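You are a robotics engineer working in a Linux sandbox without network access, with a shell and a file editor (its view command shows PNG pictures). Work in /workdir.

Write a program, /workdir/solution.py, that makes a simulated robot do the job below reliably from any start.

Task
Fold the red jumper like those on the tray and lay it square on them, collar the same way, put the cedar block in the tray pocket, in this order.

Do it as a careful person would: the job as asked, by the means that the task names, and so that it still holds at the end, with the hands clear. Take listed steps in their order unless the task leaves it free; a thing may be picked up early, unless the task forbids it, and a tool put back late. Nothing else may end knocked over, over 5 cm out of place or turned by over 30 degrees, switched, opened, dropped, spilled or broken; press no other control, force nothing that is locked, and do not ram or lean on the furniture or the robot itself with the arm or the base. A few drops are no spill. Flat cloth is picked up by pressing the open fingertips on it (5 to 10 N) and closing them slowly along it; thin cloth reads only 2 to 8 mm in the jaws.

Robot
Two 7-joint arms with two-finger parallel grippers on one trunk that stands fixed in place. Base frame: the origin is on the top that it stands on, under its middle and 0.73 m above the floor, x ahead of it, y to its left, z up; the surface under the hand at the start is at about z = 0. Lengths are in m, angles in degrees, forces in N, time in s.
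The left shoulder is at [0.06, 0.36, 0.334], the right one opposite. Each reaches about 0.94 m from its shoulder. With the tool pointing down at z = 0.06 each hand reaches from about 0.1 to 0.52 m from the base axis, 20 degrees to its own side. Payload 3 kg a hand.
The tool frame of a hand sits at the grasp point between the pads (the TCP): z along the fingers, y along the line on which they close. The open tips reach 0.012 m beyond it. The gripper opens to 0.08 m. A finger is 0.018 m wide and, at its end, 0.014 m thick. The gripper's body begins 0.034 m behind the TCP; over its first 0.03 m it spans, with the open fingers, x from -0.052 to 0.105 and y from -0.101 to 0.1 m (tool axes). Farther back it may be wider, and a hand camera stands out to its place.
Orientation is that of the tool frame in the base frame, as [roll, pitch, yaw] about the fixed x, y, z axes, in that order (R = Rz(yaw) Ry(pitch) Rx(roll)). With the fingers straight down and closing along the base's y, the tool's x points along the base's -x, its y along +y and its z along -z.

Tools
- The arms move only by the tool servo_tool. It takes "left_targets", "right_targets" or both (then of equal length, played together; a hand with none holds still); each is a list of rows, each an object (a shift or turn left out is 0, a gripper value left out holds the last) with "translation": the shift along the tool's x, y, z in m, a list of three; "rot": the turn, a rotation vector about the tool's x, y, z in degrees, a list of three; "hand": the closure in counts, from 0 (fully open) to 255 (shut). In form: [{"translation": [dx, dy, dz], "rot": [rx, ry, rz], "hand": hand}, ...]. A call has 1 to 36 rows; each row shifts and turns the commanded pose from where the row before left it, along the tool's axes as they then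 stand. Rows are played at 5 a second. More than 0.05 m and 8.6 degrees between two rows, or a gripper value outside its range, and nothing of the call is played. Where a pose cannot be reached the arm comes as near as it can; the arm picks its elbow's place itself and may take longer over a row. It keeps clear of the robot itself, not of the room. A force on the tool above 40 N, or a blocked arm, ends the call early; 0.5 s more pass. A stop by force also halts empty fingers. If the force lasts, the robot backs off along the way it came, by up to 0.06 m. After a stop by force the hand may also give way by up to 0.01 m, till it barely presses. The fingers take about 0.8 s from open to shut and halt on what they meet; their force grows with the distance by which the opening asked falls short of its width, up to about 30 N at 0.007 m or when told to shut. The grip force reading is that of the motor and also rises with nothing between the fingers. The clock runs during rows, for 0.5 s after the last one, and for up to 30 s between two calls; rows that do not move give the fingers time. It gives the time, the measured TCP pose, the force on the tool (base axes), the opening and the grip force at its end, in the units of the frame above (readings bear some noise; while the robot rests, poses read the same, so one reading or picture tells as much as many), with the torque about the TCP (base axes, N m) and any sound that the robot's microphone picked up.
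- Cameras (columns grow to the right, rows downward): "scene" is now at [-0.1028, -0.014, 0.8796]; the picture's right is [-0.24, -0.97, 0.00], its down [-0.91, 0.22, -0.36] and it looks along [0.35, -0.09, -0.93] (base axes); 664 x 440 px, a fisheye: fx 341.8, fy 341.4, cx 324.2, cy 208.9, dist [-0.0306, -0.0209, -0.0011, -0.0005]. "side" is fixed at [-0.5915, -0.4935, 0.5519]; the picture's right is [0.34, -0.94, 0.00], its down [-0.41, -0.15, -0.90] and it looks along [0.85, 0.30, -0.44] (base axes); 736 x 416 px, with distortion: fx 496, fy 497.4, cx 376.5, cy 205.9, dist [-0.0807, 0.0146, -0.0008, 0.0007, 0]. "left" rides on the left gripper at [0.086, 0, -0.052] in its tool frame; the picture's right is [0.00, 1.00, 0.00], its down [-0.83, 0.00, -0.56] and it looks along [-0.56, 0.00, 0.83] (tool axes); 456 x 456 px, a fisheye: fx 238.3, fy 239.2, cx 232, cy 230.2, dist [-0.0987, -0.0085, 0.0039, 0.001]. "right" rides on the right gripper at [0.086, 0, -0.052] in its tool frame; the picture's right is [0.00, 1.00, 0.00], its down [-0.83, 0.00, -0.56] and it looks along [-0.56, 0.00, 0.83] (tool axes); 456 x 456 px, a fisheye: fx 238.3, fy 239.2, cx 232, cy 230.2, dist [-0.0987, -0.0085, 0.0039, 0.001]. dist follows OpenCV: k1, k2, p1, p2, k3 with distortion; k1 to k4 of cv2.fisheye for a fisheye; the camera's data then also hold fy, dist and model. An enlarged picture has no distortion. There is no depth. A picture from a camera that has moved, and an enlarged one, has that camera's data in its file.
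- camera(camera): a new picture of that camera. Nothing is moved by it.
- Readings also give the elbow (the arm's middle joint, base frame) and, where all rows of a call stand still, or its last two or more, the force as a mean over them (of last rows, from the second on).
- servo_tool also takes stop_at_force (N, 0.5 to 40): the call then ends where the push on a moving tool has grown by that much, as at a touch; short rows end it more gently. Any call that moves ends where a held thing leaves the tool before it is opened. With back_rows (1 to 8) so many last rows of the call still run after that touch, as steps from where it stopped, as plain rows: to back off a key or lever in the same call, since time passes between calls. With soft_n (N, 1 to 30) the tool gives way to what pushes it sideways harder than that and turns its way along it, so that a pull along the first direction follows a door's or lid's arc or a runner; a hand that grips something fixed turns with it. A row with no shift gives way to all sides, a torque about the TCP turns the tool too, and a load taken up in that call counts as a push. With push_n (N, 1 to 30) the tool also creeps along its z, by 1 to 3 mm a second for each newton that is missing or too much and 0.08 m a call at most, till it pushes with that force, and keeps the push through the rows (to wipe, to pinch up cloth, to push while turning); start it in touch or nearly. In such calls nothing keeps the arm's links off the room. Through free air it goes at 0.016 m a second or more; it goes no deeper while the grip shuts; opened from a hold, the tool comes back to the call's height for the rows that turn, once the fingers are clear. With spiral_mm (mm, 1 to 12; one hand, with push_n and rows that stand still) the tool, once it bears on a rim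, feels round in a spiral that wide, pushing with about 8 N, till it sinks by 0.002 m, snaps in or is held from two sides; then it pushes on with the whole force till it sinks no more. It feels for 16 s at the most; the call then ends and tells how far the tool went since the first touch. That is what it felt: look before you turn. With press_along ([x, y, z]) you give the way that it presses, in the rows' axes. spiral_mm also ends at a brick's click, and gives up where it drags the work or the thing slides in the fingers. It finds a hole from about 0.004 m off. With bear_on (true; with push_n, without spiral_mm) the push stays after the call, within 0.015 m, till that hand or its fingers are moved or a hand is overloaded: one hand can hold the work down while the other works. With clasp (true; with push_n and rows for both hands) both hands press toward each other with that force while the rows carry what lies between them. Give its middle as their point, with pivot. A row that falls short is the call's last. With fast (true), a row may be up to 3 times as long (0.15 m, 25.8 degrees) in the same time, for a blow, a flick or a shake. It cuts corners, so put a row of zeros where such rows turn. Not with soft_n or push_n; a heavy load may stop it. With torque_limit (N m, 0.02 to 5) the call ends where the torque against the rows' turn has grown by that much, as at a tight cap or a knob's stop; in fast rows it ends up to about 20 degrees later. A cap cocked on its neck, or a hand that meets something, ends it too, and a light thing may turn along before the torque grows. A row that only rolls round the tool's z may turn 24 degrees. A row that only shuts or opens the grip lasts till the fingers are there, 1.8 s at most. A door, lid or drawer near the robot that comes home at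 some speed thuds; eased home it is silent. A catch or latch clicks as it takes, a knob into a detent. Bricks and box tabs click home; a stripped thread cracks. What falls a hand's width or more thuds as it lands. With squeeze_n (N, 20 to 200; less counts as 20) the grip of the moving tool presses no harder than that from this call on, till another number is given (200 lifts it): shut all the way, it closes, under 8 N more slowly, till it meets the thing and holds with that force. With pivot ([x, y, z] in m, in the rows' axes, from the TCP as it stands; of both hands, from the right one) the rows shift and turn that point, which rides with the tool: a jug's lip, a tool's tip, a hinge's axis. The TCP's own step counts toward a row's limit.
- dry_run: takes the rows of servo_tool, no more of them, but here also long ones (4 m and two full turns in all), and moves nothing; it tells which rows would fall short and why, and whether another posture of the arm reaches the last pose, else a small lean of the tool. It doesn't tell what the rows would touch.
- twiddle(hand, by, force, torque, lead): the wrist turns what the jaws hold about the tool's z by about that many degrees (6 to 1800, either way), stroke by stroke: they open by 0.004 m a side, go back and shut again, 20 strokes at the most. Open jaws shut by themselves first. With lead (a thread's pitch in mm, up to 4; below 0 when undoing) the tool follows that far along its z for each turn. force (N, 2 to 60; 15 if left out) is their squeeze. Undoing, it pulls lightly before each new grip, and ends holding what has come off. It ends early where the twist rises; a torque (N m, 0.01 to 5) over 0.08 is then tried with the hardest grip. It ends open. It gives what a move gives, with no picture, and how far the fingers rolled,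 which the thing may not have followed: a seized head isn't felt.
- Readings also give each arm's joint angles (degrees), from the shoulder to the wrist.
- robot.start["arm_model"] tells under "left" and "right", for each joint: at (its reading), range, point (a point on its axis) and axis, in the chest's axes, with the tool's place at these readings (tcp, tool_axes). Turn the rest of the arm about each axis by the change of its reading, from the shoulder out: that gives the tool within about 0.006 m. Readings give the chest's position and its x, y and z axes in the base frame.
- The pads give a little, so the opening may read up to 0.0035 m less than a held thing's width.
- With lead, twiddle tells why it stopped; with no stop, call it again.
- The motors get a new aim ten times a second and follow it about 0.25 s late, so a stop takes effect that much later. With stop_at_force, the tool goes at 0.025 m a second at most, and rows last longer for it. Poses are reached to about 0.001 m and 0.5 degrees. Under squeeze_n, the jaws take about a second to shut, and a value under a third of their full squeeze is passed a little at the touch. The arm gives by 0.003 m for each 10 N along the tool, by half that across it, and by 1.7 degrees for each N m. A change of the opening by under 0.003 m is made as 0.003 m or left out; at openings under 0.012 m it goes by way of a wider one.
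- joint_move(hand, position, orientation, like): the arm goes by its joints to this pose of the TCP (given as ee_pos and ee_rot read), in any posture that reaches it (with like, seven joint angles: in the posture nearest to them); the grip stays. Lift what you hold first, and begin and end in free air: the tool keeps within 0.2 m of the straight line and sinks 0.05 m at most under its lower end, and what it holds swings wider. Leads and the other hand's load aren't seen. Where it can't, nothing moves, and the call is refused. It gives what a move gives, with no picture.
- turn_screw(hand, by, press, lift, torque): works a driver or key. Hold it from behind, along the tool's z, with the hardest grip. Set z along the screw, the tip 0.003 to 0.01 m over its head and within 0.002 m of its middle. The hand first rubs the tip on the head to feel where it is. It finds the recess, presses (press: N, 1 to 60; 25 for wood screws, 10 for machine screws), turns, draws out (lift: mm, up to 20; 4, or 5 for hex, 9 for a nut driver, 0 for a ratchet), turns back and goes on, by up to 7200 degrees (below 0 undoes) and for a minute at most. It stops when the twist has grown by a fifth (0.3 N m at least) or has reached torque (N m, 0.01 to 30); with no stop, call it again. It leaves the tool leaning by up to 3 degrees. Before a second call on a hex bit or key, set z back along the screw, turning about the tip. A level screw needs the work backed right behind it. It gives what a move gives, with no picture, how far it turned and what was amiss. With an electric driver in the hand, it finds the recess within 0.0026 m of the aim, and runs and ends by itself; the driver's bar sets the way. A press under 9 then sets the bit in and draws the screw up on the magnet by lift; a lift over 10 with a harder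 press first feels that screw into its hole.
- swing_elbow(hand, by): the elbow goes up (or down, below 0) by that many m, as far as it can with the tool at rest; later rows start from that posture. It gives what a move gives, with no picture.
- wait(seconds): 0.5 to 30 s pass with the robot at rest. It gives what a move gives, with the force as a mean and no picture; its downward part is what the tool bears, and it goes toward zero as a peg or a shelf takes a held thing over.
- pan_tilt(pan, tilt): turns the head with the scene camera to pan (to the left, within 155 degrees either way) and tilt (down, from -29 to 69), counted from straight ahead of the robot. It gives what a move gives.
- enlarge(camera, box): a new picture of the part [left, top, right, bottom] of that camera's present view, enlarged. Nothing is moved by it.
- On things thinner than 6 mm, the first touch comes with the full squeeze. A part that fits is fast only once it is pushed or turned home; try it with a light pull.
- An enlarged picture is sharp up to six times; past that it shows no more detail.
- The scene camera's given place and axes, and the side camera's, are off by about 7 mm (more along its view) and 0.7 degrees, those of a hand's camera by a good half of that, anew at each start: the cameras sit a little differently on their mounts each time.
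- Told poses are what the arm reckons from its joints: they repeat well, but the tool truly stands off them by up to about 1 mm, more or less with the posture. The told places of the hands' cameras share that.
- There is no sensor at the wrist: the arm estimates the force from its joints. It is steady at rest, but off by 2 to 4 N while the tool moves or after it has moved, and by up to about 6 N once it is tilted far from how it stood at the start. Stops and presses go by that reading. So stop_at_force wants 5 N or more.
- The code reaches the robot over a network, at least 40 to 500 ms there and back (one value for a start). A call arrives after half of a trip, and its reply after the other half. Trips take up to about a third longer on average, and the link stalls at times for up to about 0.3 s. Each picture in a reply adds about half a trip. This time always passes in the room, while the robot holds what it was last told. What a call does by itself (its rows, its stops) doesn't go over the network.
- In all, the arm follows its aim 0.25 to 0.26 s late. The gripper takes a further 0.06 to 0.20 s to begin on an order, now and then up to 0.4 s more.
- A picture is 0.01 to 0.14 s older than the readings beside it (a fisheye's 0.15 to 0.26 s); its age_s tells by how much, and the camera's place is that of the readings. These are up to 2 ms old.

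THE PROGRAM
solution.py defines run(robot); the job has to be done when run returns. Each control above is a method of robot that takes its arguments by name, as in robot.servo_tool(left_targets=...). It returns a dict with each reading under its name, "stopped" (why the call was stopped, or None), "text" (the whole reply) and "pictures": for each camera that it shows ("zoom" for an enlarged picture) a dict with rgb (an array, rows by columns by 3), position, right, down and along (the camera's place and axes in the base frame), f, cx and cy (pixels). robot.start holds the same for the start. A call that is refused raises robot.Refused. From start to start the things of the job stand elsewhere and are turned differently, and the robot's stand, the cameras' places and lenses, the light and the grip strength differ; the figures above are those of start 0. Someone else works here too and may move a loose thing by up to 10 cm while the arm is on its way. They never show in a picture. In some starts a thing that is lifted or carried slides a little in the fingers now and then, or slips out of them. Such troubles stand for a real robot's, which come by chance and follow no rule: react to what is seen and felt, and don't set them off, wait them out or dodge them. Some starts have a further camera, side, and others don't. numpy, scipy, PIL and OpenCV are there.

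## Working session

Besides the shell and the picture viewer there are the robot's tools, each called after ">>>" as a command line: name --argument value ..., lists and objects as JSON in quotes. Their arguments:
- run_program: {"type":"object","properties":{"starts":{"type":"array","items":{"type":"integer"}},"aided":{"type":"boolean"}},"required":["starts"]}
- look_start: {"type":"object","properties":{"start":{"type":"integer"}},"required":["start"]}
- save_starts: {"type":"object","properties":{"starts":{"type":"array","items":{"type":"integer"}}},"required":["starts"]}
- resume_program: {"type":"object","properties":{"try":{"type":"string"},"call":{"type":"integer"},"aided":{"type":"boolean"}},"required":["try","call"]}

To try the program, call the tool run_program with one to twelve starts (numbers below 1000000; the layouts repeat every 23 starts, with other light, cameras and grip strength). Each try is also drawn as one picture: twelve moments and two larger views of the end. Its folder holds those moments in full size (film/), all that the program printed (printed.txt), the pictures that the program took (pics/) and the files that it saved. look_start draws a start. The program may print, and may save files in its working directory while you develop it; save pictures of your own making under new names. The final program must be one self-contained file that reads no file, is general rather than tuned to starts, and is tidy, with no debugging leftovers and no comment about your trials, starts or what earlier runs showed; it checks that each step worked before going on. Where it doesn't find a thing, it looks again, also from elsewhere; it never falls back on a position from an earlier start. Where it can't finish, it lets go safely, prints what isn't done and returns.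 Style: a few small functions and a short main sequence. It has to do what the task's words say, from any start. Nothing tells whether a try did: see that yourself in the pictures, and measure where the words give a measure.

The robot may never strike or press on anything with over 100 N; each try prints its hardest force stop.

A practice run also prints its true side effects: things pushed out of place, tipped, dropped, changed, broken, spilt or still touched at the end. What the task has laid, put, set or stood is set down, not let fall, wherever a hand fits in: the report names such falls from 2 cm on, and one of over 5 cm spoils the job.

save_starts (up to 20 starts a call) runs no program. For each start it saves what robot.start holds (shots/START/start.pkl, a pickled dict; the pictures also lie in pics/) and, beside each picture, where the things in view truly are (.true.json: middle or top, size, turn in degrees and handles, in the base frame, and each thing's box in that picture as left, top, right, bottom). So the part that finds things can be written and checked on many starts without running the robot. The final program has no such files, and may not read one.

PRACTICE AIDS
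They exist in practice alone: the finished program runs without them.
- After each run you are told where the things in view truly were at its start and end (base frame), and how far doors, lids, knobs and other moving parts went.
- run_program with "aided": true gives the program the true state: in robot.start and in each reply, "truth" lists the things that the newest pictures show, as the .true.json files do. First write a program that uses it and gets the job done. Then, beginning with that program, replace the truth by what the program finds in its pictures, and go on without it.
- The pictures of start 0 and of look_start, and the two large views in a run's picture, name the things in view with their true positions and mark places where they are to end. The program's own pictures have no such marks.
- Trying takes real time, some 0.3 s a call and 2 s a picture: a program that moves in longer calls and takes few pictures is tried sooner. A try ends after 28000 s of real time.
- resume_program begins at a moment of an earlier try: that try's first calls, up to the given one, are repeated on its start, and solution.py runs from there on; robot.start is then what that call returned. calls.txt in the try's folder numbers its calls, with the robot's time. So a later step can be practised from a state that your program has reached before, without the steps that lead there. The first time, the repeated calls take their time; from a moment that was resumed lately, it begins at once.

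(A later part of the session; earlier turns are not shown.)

View /workdir/tmp/m1.png

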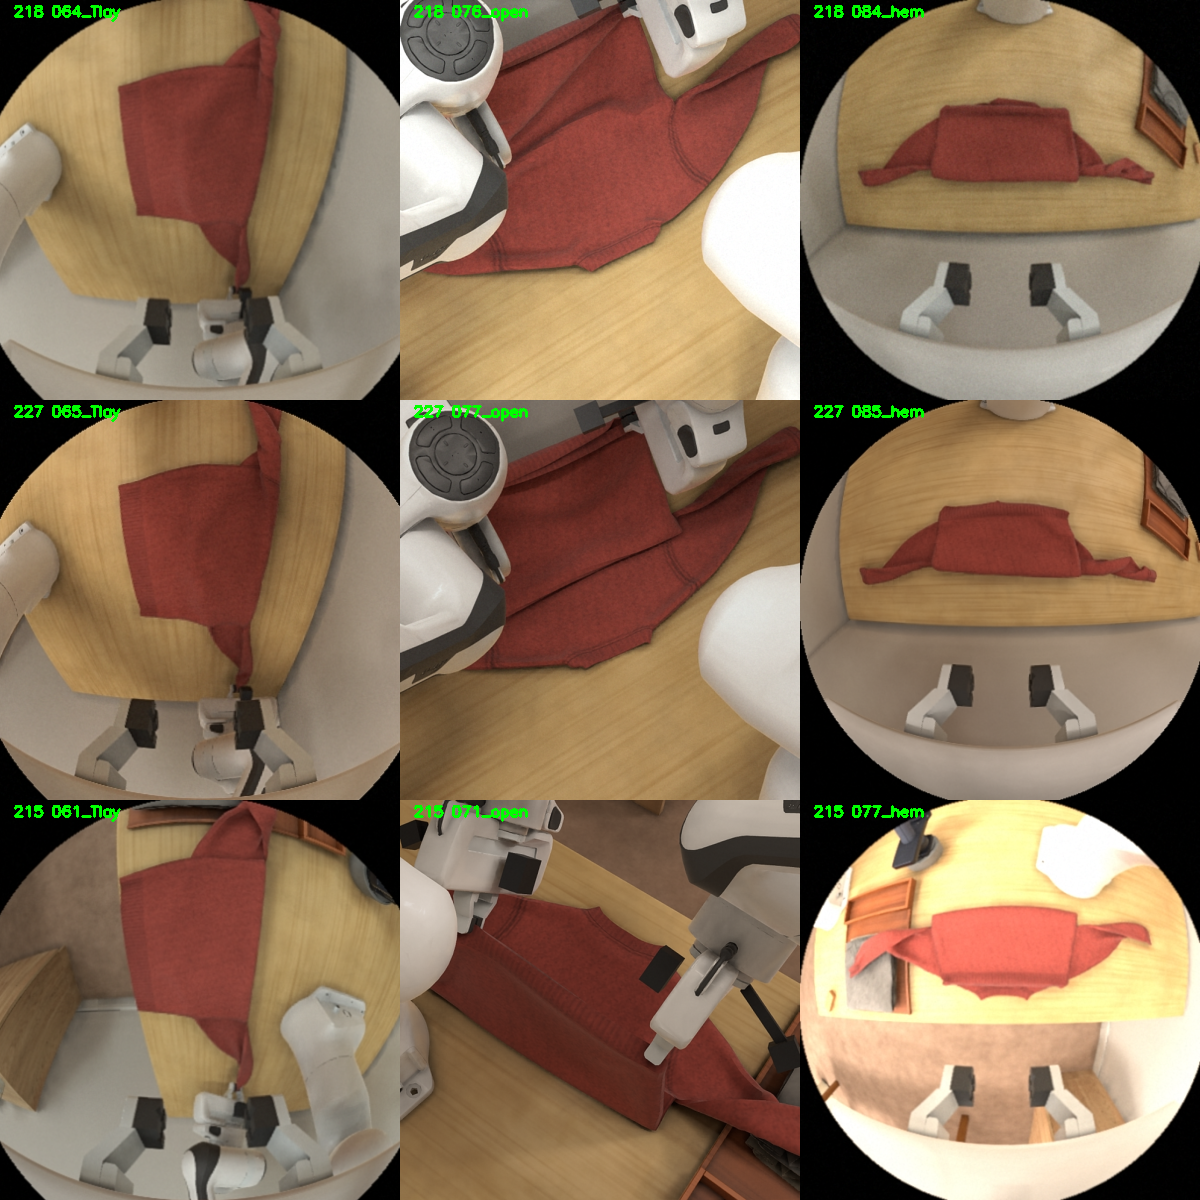

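View /workdir/tmp/m.png

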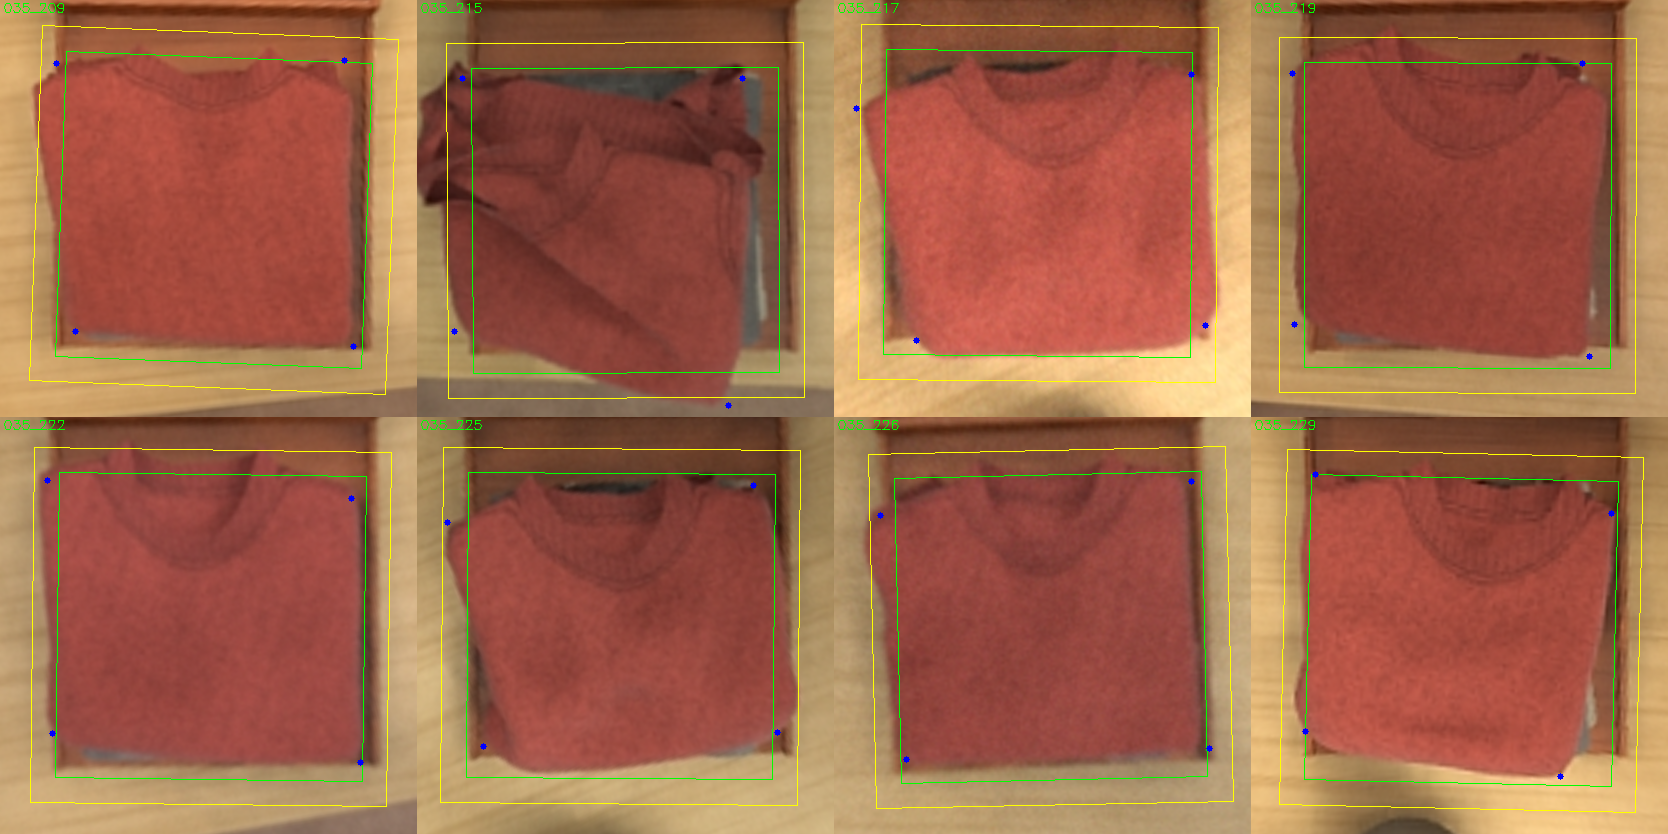

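```bash
cd /workdir; wc -l fin/*.py; cat fin/a_arms.py
```

```text
  370 fin/a_arms.py
  191 fin/b_see.py
  445 fin/c_job.py
   17 fin/make.py
 1023 total
"""Fold the red jumper, lay it on the pile in the tray, then put the cedar block in the tray's pocket.

The jumper is hung up by one cuff, stretched between both and laid down doubled, front outward. Its hem is brought
level with the collar, the sleeves are folded over it, and the bundle is turned over onto the pile by its collar end.
All places are in the base frame, mirrored so that the jumper and the "near" arm are at positive y.
"""
import time, pickle, os, traceback  #dbg
from contextlib import suppress

import cv2
import numpy as np
from scipy import ndimage
from scipy.spatial.transform import Rotation as Rot
np.set_printoptions(suppress=True)  #dbg
START = int(os.getcwd().split('start')[-1].split('_')[0]) if 'start' in os.getcwd() else 0  #dbg
K = START // 23  #dbg
def log(*a):  #dbg
    with open('log.txt', 'a') as f: print(*[np.round(x, 3) if isinstance(x, (float, np.ndarray, np.floating)) else x for x in a], file=f)  #dbg

NEAR, FAR = HANDS = ("near", "far")
SIDE = {NEAR: 1, FAR: -1}
HOME = {NEAR: np.array([0.45, 0.43, 0.45, 0, 0, 0]), FAR: np.array([0.28, -0.66, 0.3, 0, 0, 0])}
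UP = np.array([0, 0, 1.0, 0, 0, 0])
TOOL_DOWN = np.diag([-1.0, 1.0, -1.0])
CAMERA_AT = np.array([0.086, 0.0, -0.052])
PALM = np.array([[x, y, -0.034] for x in (-0.035, 0.035) for y in (-0.105, -0.05, 0.05, 0.105)] + [[-0.052, 0, -0.034], [0.11, 0, -0.036]])
WRIST_BACK, WRIST_ASIDE, UPPER_ARM, FOREARM = 0.207, 0.088, 0.3266, 0.3928
EASY_REACH, FULL_REACH, ELBOW_BACK = (0.257, 0.69), (0.21, 0.71), 1.88
BASE_CLEAR, WALL_CLEAR = 0.195, 0.075

BLOCK, BLOCK_GRIP = np.array([0.07, 0.032]), 0.018
TRAY_WIDTH, TRAY_LENGTH, POCKET_IN, POCKET_FLOOR, POCKET_RIM = 0.23, 0.32, 0.039, 0.006, 0.03
PILE_TOP, PILE_WIDEST = 0.057, 0.042
HANG_HEIGHT = 0.78

CELL = 0.002
GRID = np.mgrid[-0.2:0.8:CELL, -1:1:CELL].transpose(1, 2, 0)


class Trouble(Exception):
    """A step didn't come out as it should."""


def expect(condition, otherwise):
    if not condition:
        raise Trouble(otherwise)


def other(hand):
    return FAR if hand == NEAR else NEAR


def unit(v):
    return np.asarray(v, float) / (np.linalg.norm(v, axis=-1, keepdims=True) + 1e-12)


def heading(v):
    return np.degrees(np.arctan2(v[1], v[0]))


def toward(angle):
    return np.array([np.cos(np.radians(angle)), np.sin(np.radians(angle))])


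def wrap(angle):
    return (angle + 180) % 360 - 180


def counts(width):
    return int(round(255 * (1 - width / 0.08)))


def pose(xy, z, yaw, lean=(0, 0)):
    """x, y, z, the yaw that the hand's camera faces, and the lean of the fingertips in x and y."""
    return np.array([xy[0], xy[1], z, yaw, lean[0], lean[1]], float)


def rotation(p):
    lean = Rot.from_rotvec([p[5], -p[4], 0], degrees=True)
    return (lean * Rot.from_euler("z", p[3], degrees=True)).as_matrix() @ TOOL_DOWN


def palm(p, leans):
    """The corners of the gripper's body at this pose, for each of the leans."""
    tilts = Rot.from_rotvec(leans @ [[0, -1, 0], [1, 0, 0]], degrees=True).as_matrix()
    return p[:3] + (tilts @ rotation(pose(p, 0, p[3])) @ PALM.T).transpose(0, 2, 1)


def view(xy, height, yaw, lean=20):
    """The pose that puts a hand's camera over this place, with the fingers out of its way."""
    p = pose(xy, height, yaw, -lean * toward(yaw))
    p[:3] -= rotation(p) @ CAMERA_AT
    return p


class Arms:
    """The robot's two arms and their cameras."""

    def __init__(self, robot):
        self.robot, self.now = robot, robot.start
        self.wall, self.ground, self.reach = 0.6, lambda xy: 0.0, EASY_REACH
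        self.shut, self.free = dict.fromkeys(HANDS, False), dict(HOME)
        self.n = 0  #dbg
        self.face(1)

    def face(self, side):
        """Call the left arm (1) or the right arm (-1) the near one."""
        self.mirror = np.array([1.0, side, 1.0])
        self.name = dict(zip(HANDS[::side], ("left", "right")))
        feet = {h: self.robot.start["arm_model"][self.name[h]]["point"][0] for h in HANDS}
        self.shoulder = {h: (np.array([*feet[h][:2], 0]) + self.now["chest position"]) * self.mirror for h in HANDS}
        self.aim = dict(HOME)
        self.aim = {h: self.measured(h) for h in HANDS}

    def call(self, name, **arguments):
        t = time.time()  #dbg
        self.n += 1  #dbg
        try:
            reply = getattr(self.robot, name)(**arguments)
        except self.robot.Refused as refusal:
            log(f"[{self.n}] {name} REFUSED {refusal}")  #dbg
            raise Trouble(str(refusal))
        if "left_ee_pos" in reply:
            self.now = reply
        extra = [l for l in reply['text'].split('\n') if l.split(':')[0] not in self.robot.start and not any(k in l for k in ('joints allow', 'mean force', 'so far', 'stopped in'))] if name not in ('camera', 'enlarge') else ''  #dbg
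        if name not in ('camera', 'enlarge'): log(f"[{self.n}] {name} real {time.time()-t:.0f} sim {reply.get('time')} {str(reply.get('stopped') or '')[:110]} {str(extra or '')[:260]}")  #dbg
        return reply

    def show(self, h):  #dbg
        r, n = self.now, self.name[h]  #dbg
        log('   ', h, self.at(h), self.aim[h][3:].round(), 'F', r[n+'_force'], 'w', str(r[n+'_gripper_width']), 'q', np.round(r[n+'_joint angles']).astype(int).tolist(), 'elb', np.round(self.mirror * r[n+'_elbow'], 2), 'ELBOWBACK' * (r[n+'_elbow'][0] < -0.07))  #dbg
#dbg
    def truth(self, name='red jumper'):  #dbg
        for x in self.now.get('truth') or []:  #dbg
            if x['name'] == name: return {k: np.array(v) * self.mirror if k in ('centre', 'top', 'own_corners', 'neck', 'corners') else v * self.mirror[1] if k == 'yaw' else v for k, v in x.items()}  #dbg
#dbg
    def tr(self):  #dbg
        t = self.truth()  #dbg
        if t: log('    T', *[np.round(t[k], 3).tolist() for k in ('own_corners', 'neck', 'lies_open', 'top_z')])  #dbg
#dbg
    def shot(self, tag, point=None, half=0.25, camera='scene'):  #dbg
        camera = self.name.get(camera, camera)  #dbg
        if camera not in self.robot.start['pictures']: return  #dbg
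        if point is None:  #dbg
            pic = self.call('camera', camera=camera)['pictures'][camera]  #dbg
        else:  #dbg
            pic = self.seen[camera]; u, v = project(pic, point); h = pic['f'] * half / np.linalg.norm(np.array(point) - pic['position']); H, W = pic['rgb'].shape[:2]  #dbg
            pic = self.call('enlarge', camera=camera, box=[int(x) for x in (max(u - h, 0), max(v - h, 0), min(u + h, W), min(v + h, H))])['pictures']['zoom']  #dbg
        pic = self.keep(pic, tag)  #dbg
        if point is None: self.seen[camera] = pic  #dbg
#dbg
    seen = {}  #dbg
    def keep(self, pic, tag):  #dbg
        pic = {**pic, **{k: np.array(pic[k]) * self.mirror for k in ("position", "right", "down", "along")}}  #dbg
        pic['truth'] = self.truth(); pic['all'] = {x['name']: self.truth(x['name']) for x in self.now.get('truth') or []}  #dbg
        pickle.dump(pic, open(f'{self.n:03d}_{tag}.pkl', 'wb'))  #dbg
        return pic  #dbg
#dbg
    tag = 'pic'  #dbg
    def snap(self, hand):
        pic = self.call("camera", camera=self.name[hand])["pictures"][self.name[hand]]
        self.seen[self.name[hand]] = self.keep(pic, self.tag); self.tr()  #dbg
        return {**pic, **{k: np.array(pic[k]) * self.mirror for k in ("position", "right", "down", "along")}}

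    def at(self, hand):
        return self.mirror * self.now[self.name[hand] + "_ee_pos"]

    def mirrored(self, axes):
        return axes * np.outer(self.mirror, self.mirror)

    def axes(self, hand):
        return self.mirrored(Rot.from_euler("xyz", self.now[self.name[hand] + "_ee_rot"], degrees=True).as_matrix())

    def width(self, hand):
        return self.now[self.name[hand] + "_gripper_width"]

    def has_cloth(self, hand):
        return 0.001 < self.width(hand) < 0.02

    def measured(self, hand):
        axes = self.axes(hand)
        lean = np.degrees(np.arccos(np.clip(-axes[2, 2], -1, 1))) * unit(axes[:2, 2])
        upright = rotation(pose((0, 0), 0, 0, lean)).T @ axes
        yaw = self.aim[hand][3] + wrap(-heading(upright[:, 0]) - self.aim[hand][3])
        return pose(self.at(hand), self.at(hand)[2], yaw, lean)

    def outward(self, hand, xy):
        return unit(np.asarray(xy)[:2] - self.shoulder[hand][:2])

    def inside(self, xy):
        """That place, or the nearest one that is clear of the arms' bases and the wall."""
        return np.array([np.clip(xy[0], BASE_CLEAR, self.wall - WALL_CLEAR), xy[1]])

    def strain(self, hand, p, leans):
        """For each lean, by how much the arm is folded, stretched, tipped back or out toward the wall too far."""
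        size = np.radians(np.linalg.norm(leans, axis=1, keepdims=True))
        tips = np.hstack([np.sin(size) * unit(leans), -np.cos(size)])
        back = np.r_[-self.outward(hand, p), 0]
        wrist = p[:3] - WRIST_BACK * tips + WRIST_ASIDE * unit(back - (tips @ back)[:, None] * tips)
        reach = np.linalg.norm(wrist - self.shoulder[hand], axis=1)
        rise = np.arcsin((wrist[:, 2] - self.shoulder[hand][2]) / reach)
        rise += np.arccos(np.clip((UPPER_ARM ** 2 + reach ** 2 - FOREARM ** 2) / (2 * UPPER_ARM * reach), -1, 1))
        front = np.maximum(palm(p, leans)[..., 0].max(1), p[0] - 0.26 * tips[:, 0] + 0.06)
        return np.max([self.reach[0] - reach, reach - self.reach[1], 0.2 * (rise - ELBOW_BACK), front - self.wall, 0 * reach], axis=0)

    def eased(self, hand, p):
        """The pose, leant toward or away from the shoulder just enough to be in easy reach."""
        more = np.arange(-60, 65, 0.5)
        leans = p[4:] + more[:, None] * self.outward(hand, p)
        return np.r_[p[:4], leans[np.argmin(np.abs(more) + 1e4 * self.strain(hand, p, leans))]]

    def clear(self, hand, p, leans, margin):
        """For each lean, whether the pose is in easy reach with the gripper's body this far above tray and pile."""
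        corners = palm(p, leans)
        return (self.strain(hand, p, leans) < 0.002) & (corners[..., 2] > self.ground(corners[..., :2]) + margin).all(1)

    def stance(self, hand, xy, z, yaw, flips=(0, 180, -180)):
        """A pose in reach and clear of the tray, with level fingertips that close as nearly across this yaw as can be."""
        for turn in sorted(range(-90, 91, 5), key=abs):
            for flip in flips:
                p = pose(xy, z, yaw + turn + flip)
                if -200 < SIDE[hand] * (p[3] - heading(self.outward(hand, xy))) < 110:
                    leans = np.array(sorted(range(-35, 16), key=abs))[:, None] * toward(p[3])
                    good = self.clear(hand, p, leans, 0.012)
                    if good.any():
                        return np.r_[p[:4], leans[np.argmax(good)]]
        raise Trouble(f"the {self.name[hand]} hand can't reach {np.round(xy * self.mirror[:2], 2)}")

    def above(self, hand, xy):
        """An easy pose high above this place, or as near to that as the robot's body and the wall allow."""
        xy = np.clip(xy[0], 0.27, self.wall - 0.17), xy[1]
        return self.eased(hand, pose(xy, 0.2, heading(self.outward(hand, (0.4, xy[1])))))

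    def swing(self, hand, p):
        """Take the arm by its joints to a pose, elbow up, or in a straight line if that is refused."""
        bearing, reach = heading(self.outward(hand, p)), np.linalg.norm(p[:2] - self.shoulder[hand][:2])
        like = [-SIDE[hand] * bearing, 90 * (reach - 0.2 - p[2]), 0, 120, 0, 55, SIDE[hand] * (p[3] - bearing)]
        turn = Rot.from_matrix(self.mirrored(rotation(p))).as_euler("xyz", degrees=True)
        try:
            self.call("joint_move", hand=self.name[hand], position=(p[:3] * self.mirror).tolist(),
                      orientation=turn.tolist(), like=[float(v) for v in like])
        except Trouble:
            return self.move({hand: [p]})
        self.aim[hand] = p
        self.show(hand)  #dbg
        self.check([hand])

    def go(self, hand, p):
        """Take an empty hand through free air to a pose; the arm draws in to swing past the wall."""
        def inboard(q):
            return self.eased(hand, pose((self.wall - 0.2, q[1]), max(q[2], 0.2), q[3]) if q[0] > self.wall - 0.17 else q)
        if np.allclose(self.aim[hand][:4], p[:4], atol=0.01):
            return
        if self.aim[hand][0] > self.wall - 0.17:
            with suppress(Trouble):
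                self.move({hand: [inboard(self.aim[hand])]})
        ends, foot = np.array([self.aim[hand], inboard(p)]), self.shoulder[hand][:2]
        radii, bearings = np.linalg.norm(ends[:, :2] - foot, axis=1), heading((ends[:, :2] - foot).T)
        if foot[0] + (np.linspace(*radii) * toward(np.linspace(*bearings))[0]).max() > self.wall - 0.14:
            for q in ends[radii > 0.45]:
                self.swing(hand, self.eased(hand, pose(foot + 0.4 * self.outward(hand, q), max(q[2], 0.24), q[3])))
        self.swing(hand, ends[1])
        if p[0] > ends[1, 0]:
            self.move({hand: [p]})

    def short(self, hands):
        return max(np.linalg.norm(self.at(h) - self.aim[h][:3]) for h in hands)

    def check(self, hands):
        short = self.short(hands)
        if self.now["stopped"] or short > 0.01:
            self.aim.update({h: self.measured(h) for h in hands})
            log('SHORT', short)  #dbg
            expect(short < 0.04, self.now["stopped"] or "a hand fell short")

    def path(self, ways, speed):
        """Way points of each hand, turned into poses a fifth of a second apart."""
        start, steps = {h: self.measured(h) for h in ways}, {h: [] for h in ways}
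        for ends in zip(*[zip([start[h]] + w[:-1], w) for h, w in ways.items()]):
            legs = np.array([[self.eased(h, p) for p in np.linspace(a, b, 25)] for h, (a, b) in zip(ways, ends)])
            legs[:, 0] = [([start[h]] + steps[h])[-1] for h in ways]
            gaps = np.diff(legs, axis=1)
            cost = np.maximum(np.linalg.norm(gaps[..., :3], axis=2) * 5 / speed, np.linalg.norm(gaps[..., 3:], axis=2) / 7.5)
            clock = np.r_[0, np.cumsum(cost.max(0) + 1e-6)]
            ticks = np.linspace(0, clock[-1], int(np.ceil(clock[-1])) + 1)[1:]
            for h, leg in zip(ways, legs):
                steps[h] += list(np.array([np.interp(ticks, clock, c) for c in leg.T]).T)
        return {h: [*s[:-1], 0.4 * ([start[h]] + s)[-2] + 0.6 * s[-1], s[-1]] for h, s in steps.items()}

    def rows(self, hand, poses):
        here, axes, rows = self.at(hand), self.axes(hand), []
        for p in poses:
            then = rotation(p)
            rows.append({"translation": (axes.T @ (p[:3] - here) * self.mirror).tolist(),
                         "rot": Rot.from_matrix(self.mirrored(axes.T @ then)).as_rotvec(degrees=True).tolist()})
            here, axes = p[:3], then
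        return rows

    def reaches(self, hand, way):
        steps = self.path({hand: way}, 0.23)[hand]
        rows = self.rows(hand, steps[::-(len(steps) // 36 + 1)][::-1])
        return "every row is in reach" in self.call("dry_run", **{self.name[hand] + "_targets": rows})["text"]

    def play(self, rows, **options):
        """Play the rows, and tell whether they ran to their end."""
        self.shut.update({h: row["hand"] == 255 for h in rows for row in rows[h] if "hand" in row})
        for first in range(0, max(map(len, rows.values())), 36):
            self.call("servo_tool", **{self.name[h] + "_targets": r[first:first + 36] for h, r in rows.items()}, **options)
            if self.now["stopped"] or "out of reach" in self.now["text"]:
                break
        for h in rows: self.show(h)  #dbg
        return not self.now["stopped"]

    def move(self, ways, speed=0.23, opening=None, rest=0, retries=2):
        """Take the hands through their way points together; arms that get stuck raise their elbows and go on."""
        steps = self.path(ways, speed)
        rows = {h: self.rows(h, s + s[-1:] * rest) for h, s in steps.items()}
        for h in ways:
            self.aim[h] = steps[h][-1]
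            if opening is not None:
                rows[h][0]["hand"] = counts(opening)
        if self.play(rows) and retries and self.short(ways) > 0.02:
            done = np.argmin(sum(np.linalg.norm(np.array(s)[:-1, :3] - self.at(h), axis=1) for h, s in steps.items()))
            log('STUCK', done, len(rows[h]))  #dbg
            for h in ways:
                self.mind_elbow(h, 0)
            return self.move({h: s[done + 1:] for h, s in steps.items()}, speed, retries=retries - 1)
        self.check(ways)
        for h in ways:
            self.mind_elbow(h, 0.11)

    def together(self, *pairs, **options):
        self.move({h: [pair[h] for pair in pairs] for h in HANDS}, **options)

    def feel(self, ends, speed=0.025):
        """Move slowly till the hands meet resistance, and tell whether they came all the way."""
        free = self.play({h: self.rows(h, s) for h, s in self.path({h: [p] for h, p in ends.items()}, speed).items()}, stop_at_force=7)
        self.aim.update({h: self.measured(h) for h in ends})
        return free

    def mind_elbow(self, hand, drift):
        """Bring the elbow back up if it has drifted this far sideways."""
        ahead = self.outward(hand, self.at(hand) - WRIST_BACK * self.axes(hand)[:, 2])
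        elbow = self.mirror * self.now[self.name[hand] + "_elbow"] - self.shoulder[hand]
        if abs(ahead[0] * elbow[1] - ahead[1] * elbow[0]) > drift and self.reach == EASY_REACH:
            with suppress(Trouble):
                self.call("swing_elbow", hand=self.name[hand], by=0.25)
            self.show(hand)  #dbg

    def fingers(self, hands, width):
        self.play({h: [{"hand": counts(width)}] for h in hands})

    def let_go(self, hands, width=0.03, rise=0.09):
        self.fingers(hands, width)
        self.move({h: [self.aim[h] + rise * UP] for h in hands})

    def put_down(self):
        """Set whatever the hands hold down on a free place, and draw them back."""
        for hand in (FAR, NEAR):
            with suppress(Trouble):
                if self.shut[hand] and self.width(hand) > (0.001 if hand == NEAR else 0.02):
                    here = self.aim[hand]
                    low = pose(self.free[hand], BLOCK_GRIP, here[3], here[4:])
                    self.move({hand: [here + max(0.2 - here[2], 0) * UP, low + 0.18 * UP, low + 0.04 * UP]})
                    self.feel({hand: low})
            with suppress(Trouble):
                self.fingers([hand], min(self.width(hand) + 0.03, 0.08))
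                here, apart = self.aim[hand], max(0.3 - np.linalg.norm(self.at(NEAR) - self.at(FAR)), 0)
                if here[2] < 0.18:
                    self.move({hand: [here + 0.05 * UP, self.above(hand, here[:2] + (0, SIDE[hand] * apart))]})
```

```bash
cd /workdir; cat fin/b_see.py
```

```text
class Frame:
    """Axes on the table: v runs along, u runs across toward the near arm's side."""

    def __init__(self, origin, along):
        self.origin, self.along = np.array(origin), unit(along)
        self.side = self.along[::-1] * (-1, 1) * np.sign(self.along[0])
        self.turn = heading(self.side) - 90

    def at(self, u, v):
        return self.origin + u * self.side + v * self.along

    def of(self, points):
        return (points - self.origin) @ np.array([self.side, self.along]).T


def project(pic, points):
    """Where points show in a fisheye picture."""
    x, y, z = [(np.asarray(points) - pic["position"]) @ pic[axis] for axis in ("right", "down", "along")]
    r = np.hypot(x, y) + 1e-12
    angle = np.arctan2(r, z)
    spread = np.where(angle < 1.3, angle * np.polyval(np.r_[pic["dist"][3::-1], 1], angle ** 2), 100) / r if pic.get('model') == 'fisheye' else np.where(angle < 1.3, np.tan(angle), 100) / r  #dbg
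    if False:  #dbg
      \spread = np.where(angle < 1.3, angle * np.polyval(np.r_[pic["dist"][3::-1], 1], angle ** 2), 100) / r
    return np.stack([pic["cx"] + pic["f"] * x * spread, pic["cy"] + pic.get("fy", pic["f"]) * y * spread], -1)


def largest(mask):
    n, labels, stats, _ = cv2.connectedComponentsWithStats(ndimage.binary_opening(mask, np.ones((3, 3))).astype(np.uint8))
    return labels == 1 + np.argmax(stats[1:, 4]) if n > 1 else labels > 0


def span(values):
    expect(len(values) > 10, "too little of it is seen")
    return np.percentile(values, [0.5, 99.5])


class Sight:
    """A picture as it would look from straight above the height z, sorted by colour against the table's wood."""

    def __init__(self, pic, z=0.003):
        pixels = project(pic, np.dstack([GRID, np.full(GRID.shape[:2], z)])).astype(np.float32)
        rgb = cv2.remap(pic["rgb"], pixels[..., 0], pixels[..., 1], cv2.INTER_LINEAR)
        self.rgb = rgb  #dbg
        seen = rgb.max(-1) > 12
        r, g, b = np.log(cv2.GaussianBlur(rgb.astype(np.float32), (0, 0), 0.8) + 4).transpose(2, 0, 1)
        self.distance = np.linalg.norm(GRID - pic["position"][:2], axis=-1)
        sample = seen & (g - b > 0.25) & (r - g > 0.05) & (r - g < g - b) & (self.distance < 0.4) & (GRID[..., 0] < 0.4)
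        expect(sample.any(), "the table isn't in view")
        sample &= g > np.percentile(g[sample], 90) - 0.35
        red, yellow, light = [c - np.median(c[sample]) for c in (r - g, g - b, g)]
        self.light, warm = light, red - 0.3 * yellow + 0.13 * np.minimum(light, 0)
        self.warm, self.yellow = warm, yellow  #dbg
        self.cedar = seen & (warm > 0.045) & (warm < 0.185) & (yellow > -0.22)
        self.wood = seen & (np.abs(red) < 0.2) & (yellow > -0.15) & (light > -0.45)
        self.grey = seen & (red < 0) & (yellow < -0.17)
        self.red = seen & (red - yellow > 0.42) & (red > 0.25) & (yellow < -0.08)
        self.brown = seen & (red > 0.17) & (light < -0.25) & ~self.red


class Cloth:
    """The red jumper's outline at the height z."""

    def __init__(self, pic, z=0.003):
        sight = Sight(pic, z)
        self.pic, self.light = pic, sight.light
        self.mask = ndimage.binary_fill_holes(largest(ndimage.binary_closing(sight.red, np.ones((3, 3)))))
        self.points = GRID[self.mask]
        expect(len(self.points) * CELL ** 2 > 0.003, "the red jumper isn't in view")

    def tip(self):
        """A place on the narrow end that sticks out most from the heap, and the heading from it into the cloth."""
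        depth = cv2.distanceTransform(self.mask.astype(np.uint8), cv2.DIST_L2, 5)
        full = cv2.GaussianBlur(self.mask.astype(np.float32), (0, 0), 0.015 / CELL)[self.mask]
        tip = self.points[np.argmax(np.linalg.norm(self.points - GRID[depth > 0.9 * depth.max()].mean(0), axis=1) - 0.1 * full)]
        inward = unit(self.points[np.linalg.norm(self.points - tip, axis=1) < 0.04].mean(0) - tip)
        return tip + 0.008 * inward, heading(inward)

    def cuff(self, way):
        """The middle of the end that reaches farthest that way, and the heading from it along the sleeve."""
        reach = self.points @ way
        gap = np.linalg.norm(self.points - self.points[reach > reach.max() - 0.002].mean(0), axis=1)
        expect(gap.max() > 0.11, "no sleeve is in view")
        inward = unit(self.points[(gap > 0.06) & (gap < 0.11)].mean(0) - self.points[gap < 0.06].mean(0))
        depth = self.points[gap < 0.08] @ inward
        return self.points[gap < 0.08][depth < depth.min() + 0.03].mean(0), heading(inward)

    def body(self, f):
        """The frame on the middle of the fold, the doubled body's length at either side and its width at the far end."""
        for _ in range(2):
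            u, v = f.of(self.points).T
            folds, tops = np.array([span(v[np.abs(u - at) < 0.015]) for at in (-0.06, 0.06)]).T
            sides = span(u[(v > tops.mean() - 0.035) & (np.abs(u) < 0.19)])
            f = Frame(f.at(sides.mean(), folds.mean()), f.along - f.side * (folds[1] - folds[0]) / 0.12)
        return f, tops - folds, np.ptp(sides)

    def lines(self, f, origin=(0, 0)):
        """How much darker than its surroundings each cell is, and its u and v."""
        return cv2.GaussianBlur(self.light, (0, 0), 3) - cv2.GaussianBlur(self.light, (0, 0), 0.7), *np.moveaxis(f.of(GRID) - origin, -1, 0)

    def shoulders_show(self, f):
        """Whether the sloping lines of the shoulders show on the doubled body."""
        dark, u, v = self.lines(f)
        rows = ((v + 0.45 * np.abs(u)) / CELL).astype(int)
        contrast = [np.ptp(ndimage.mean(dark, rows * (np.abs(u - at) < 0.028), range(71, 94))) for at in (-0.085, 0.085)]
        log('shoulders', np.array(contrast))  #dbg
        return sum(contrast) > 0.11


def oblongs(mask):
    """The middle, the two sides (the longer first) and the heading of each patch that is a rectangle."""
    labels, _ = ndimage.label(ndimage.binary_opening(mask, np.ones((5, 5))))
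    for label, part in enumerate(ndimage.find_objects(labels), 1):
        points = GRID[part][ndimage.binary_fill_holes(labels[part] == label)]
        middle, size, angle = cv2.minAreaRect(points.astype(np.float32))
        if len(points) * CELL ** 2 > 0.75 * np.prod(np.add(size, CELL)):
            yield middle, np.sort(size)[::-1], angle + 90 * (size[0] < size[1])


def find_block(pic, table):
    """The pose at which the cedar block is gripped, with its heading as the yaw: on the table, tray or pile."""
    for floor, level, darkest in ((0, 0.011, -1.0), (POCKET_FLOOR, 0.02, -0.5), (table.top, 0.02, -0.5)):
        sight = Sight(pic, floor + level)
        fits = [(np.abs(size - BLOCK - 0.005).max(), *middle, angle)
                for middle, size, angle in oblongs(sight.cedar & (sight.light > darkest) & (sight.distance < 0.42) & (GRID[..., 0] < table.edge))
                if (np.abs(size - BLOCK - 0.009) < 0.016).all() and table.on_pile(middle) == (floor == table.top)]
        log('block', floor, np.array(sorted(fits)[:2]))  #dbg
        if fits:
            return pose(min(fits)[1:3], floor + BLOCK_GRIP, min(fits)[3])
    raise Trouble("the cedar block isn't in view")


def find_tray(pic):
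    """The frame in the middle of the tray's pocket, whose v runs toward the pile."""
    points = GRID[largest(Sight(pic, POCKET_RIM).brown)]
    expect(len(points) * CELL ** 2 > 0.012, "the tray isn't in view")
    middle, size, angle = cv2.minAreaRect(points.astype(np.float32))
    along = toward(angle + 90 * (abs(size[0] - TRAY_WIDTH) < abs(size[1] - TRAY_WIDTH)))
    f = Frame(middle, along * np.sign((middle - points.mean(0)) @ along))
    u, v = f.of(points).T
    sides = span(u[v < span(v)[0] + 0.06])
    expect(abs(np.ptp(sides) - TRAY_WIDTH) < 0.025, "the tray's pocket isn't in full view")
    return Frame(f.at(sides.mean(), span(v)[0] + POCKET_IN), f.along)


class Table:
    """The table's far edge, the tray and the pile on it."""

    def __init__(self, pic):
        self.tray, sight = find_tray(pic), Sight(pic, PILE_WIDEST)
        self.edge = span(GRID[largest(Sight(pic).wood).sum(1) > 0.1 / CELL, 0, 0])[1]
        top = largest(sight.grey & (np.abs(self.tray.of(GRID) - (0, 0.17)) < (0.11, 0.125)).all(-1))
        uv = self.tray.of(GRID[top])
        spans = np.array([span(c) for c in uv.T])
        self.spot, self.size = spans.mean(1), np.ptp(spans, axis=1) + 0.008
        expect(self.size.min() > 0.14, "the pile isn't in view")
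        self.neckline = min((-1, 1), key=lambda end: sight.light[top][(np.abs(uv - self.spot - (0, 0.045 * end)) < 0.03).all(1)].mean())
        side = np.array([self.tray.at(TRAY_WIDTH / 2, v - POCKET_IN) for v in np.linspace(0, TRAY_LENGTH, 9)])
        self.rim = side[side[:, 0] >= min(0.22, side[:, 0].max()), 1].max()
        self.ahead, self.top = np.sign(self.pile().along[0]), PILE_TOP
        x = min(self.edge - 0.055, 0.38)
        side = np.array([self.tray.at(-TRAY_WIDTH / 2, v - POCKET_IN) for v in np.linspace(0, TRAY_LENGTH, 9)])
        self.park = np.array([x, max(side[np.argmin(np.abs(side[:, 0] - x)), 1] - 0.12, -0.35)])

    def pile(self):
        """The frame in the middle of the pile, whose v runs toward the collar."""
        return Frame(self.tray.at(*self.spot), self.tray.along * self.neckline)

    def on_pile(self, xy, margin=0.0):
        return (np.abs(self.pile().of(xy)) < self.size / 2 + margin).all(-1)

    def in_pocket(self, xy):
        return (np.abs(self.tray.of(xy)) < (0.085, 0.022)).all()

    def ground(self, xy):
        on_tray = (np.abs(self.tray.of(xy) - (0, TRAY_LENGTH / 2 - POCKET_IN)) < np.array([TRAY_WIDTH, TRAY_LENGTH]) / 2 + 0.01).all(-1)
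        return np.where(self.on_pile(xy, 0.01), self.top, POCKET_RIM * on_tray)


def search(b, hand, xy, find, height=0.42, yaw=None):
    """Look down at a place, and from round about it if need be, till find() makes sense of a picture."""
    b.go(other(hand), HOME[other(hand)])
    for left, shift in zip((3, 2, 1, 0), ((0, 0), (0.08, 0.05), (0, -0.2), (0, 0.2))):
        b.go(hand, view(np.add(xy, shift), height, 90 * (hand == FAR) if yaw is None else yaw))
        try:
            return find(b.snap(hand))
        except Trouble:
            log('NOT FOUND', traceback.format_exc()[-200:])  #dbg
            if not left:
                raise
```

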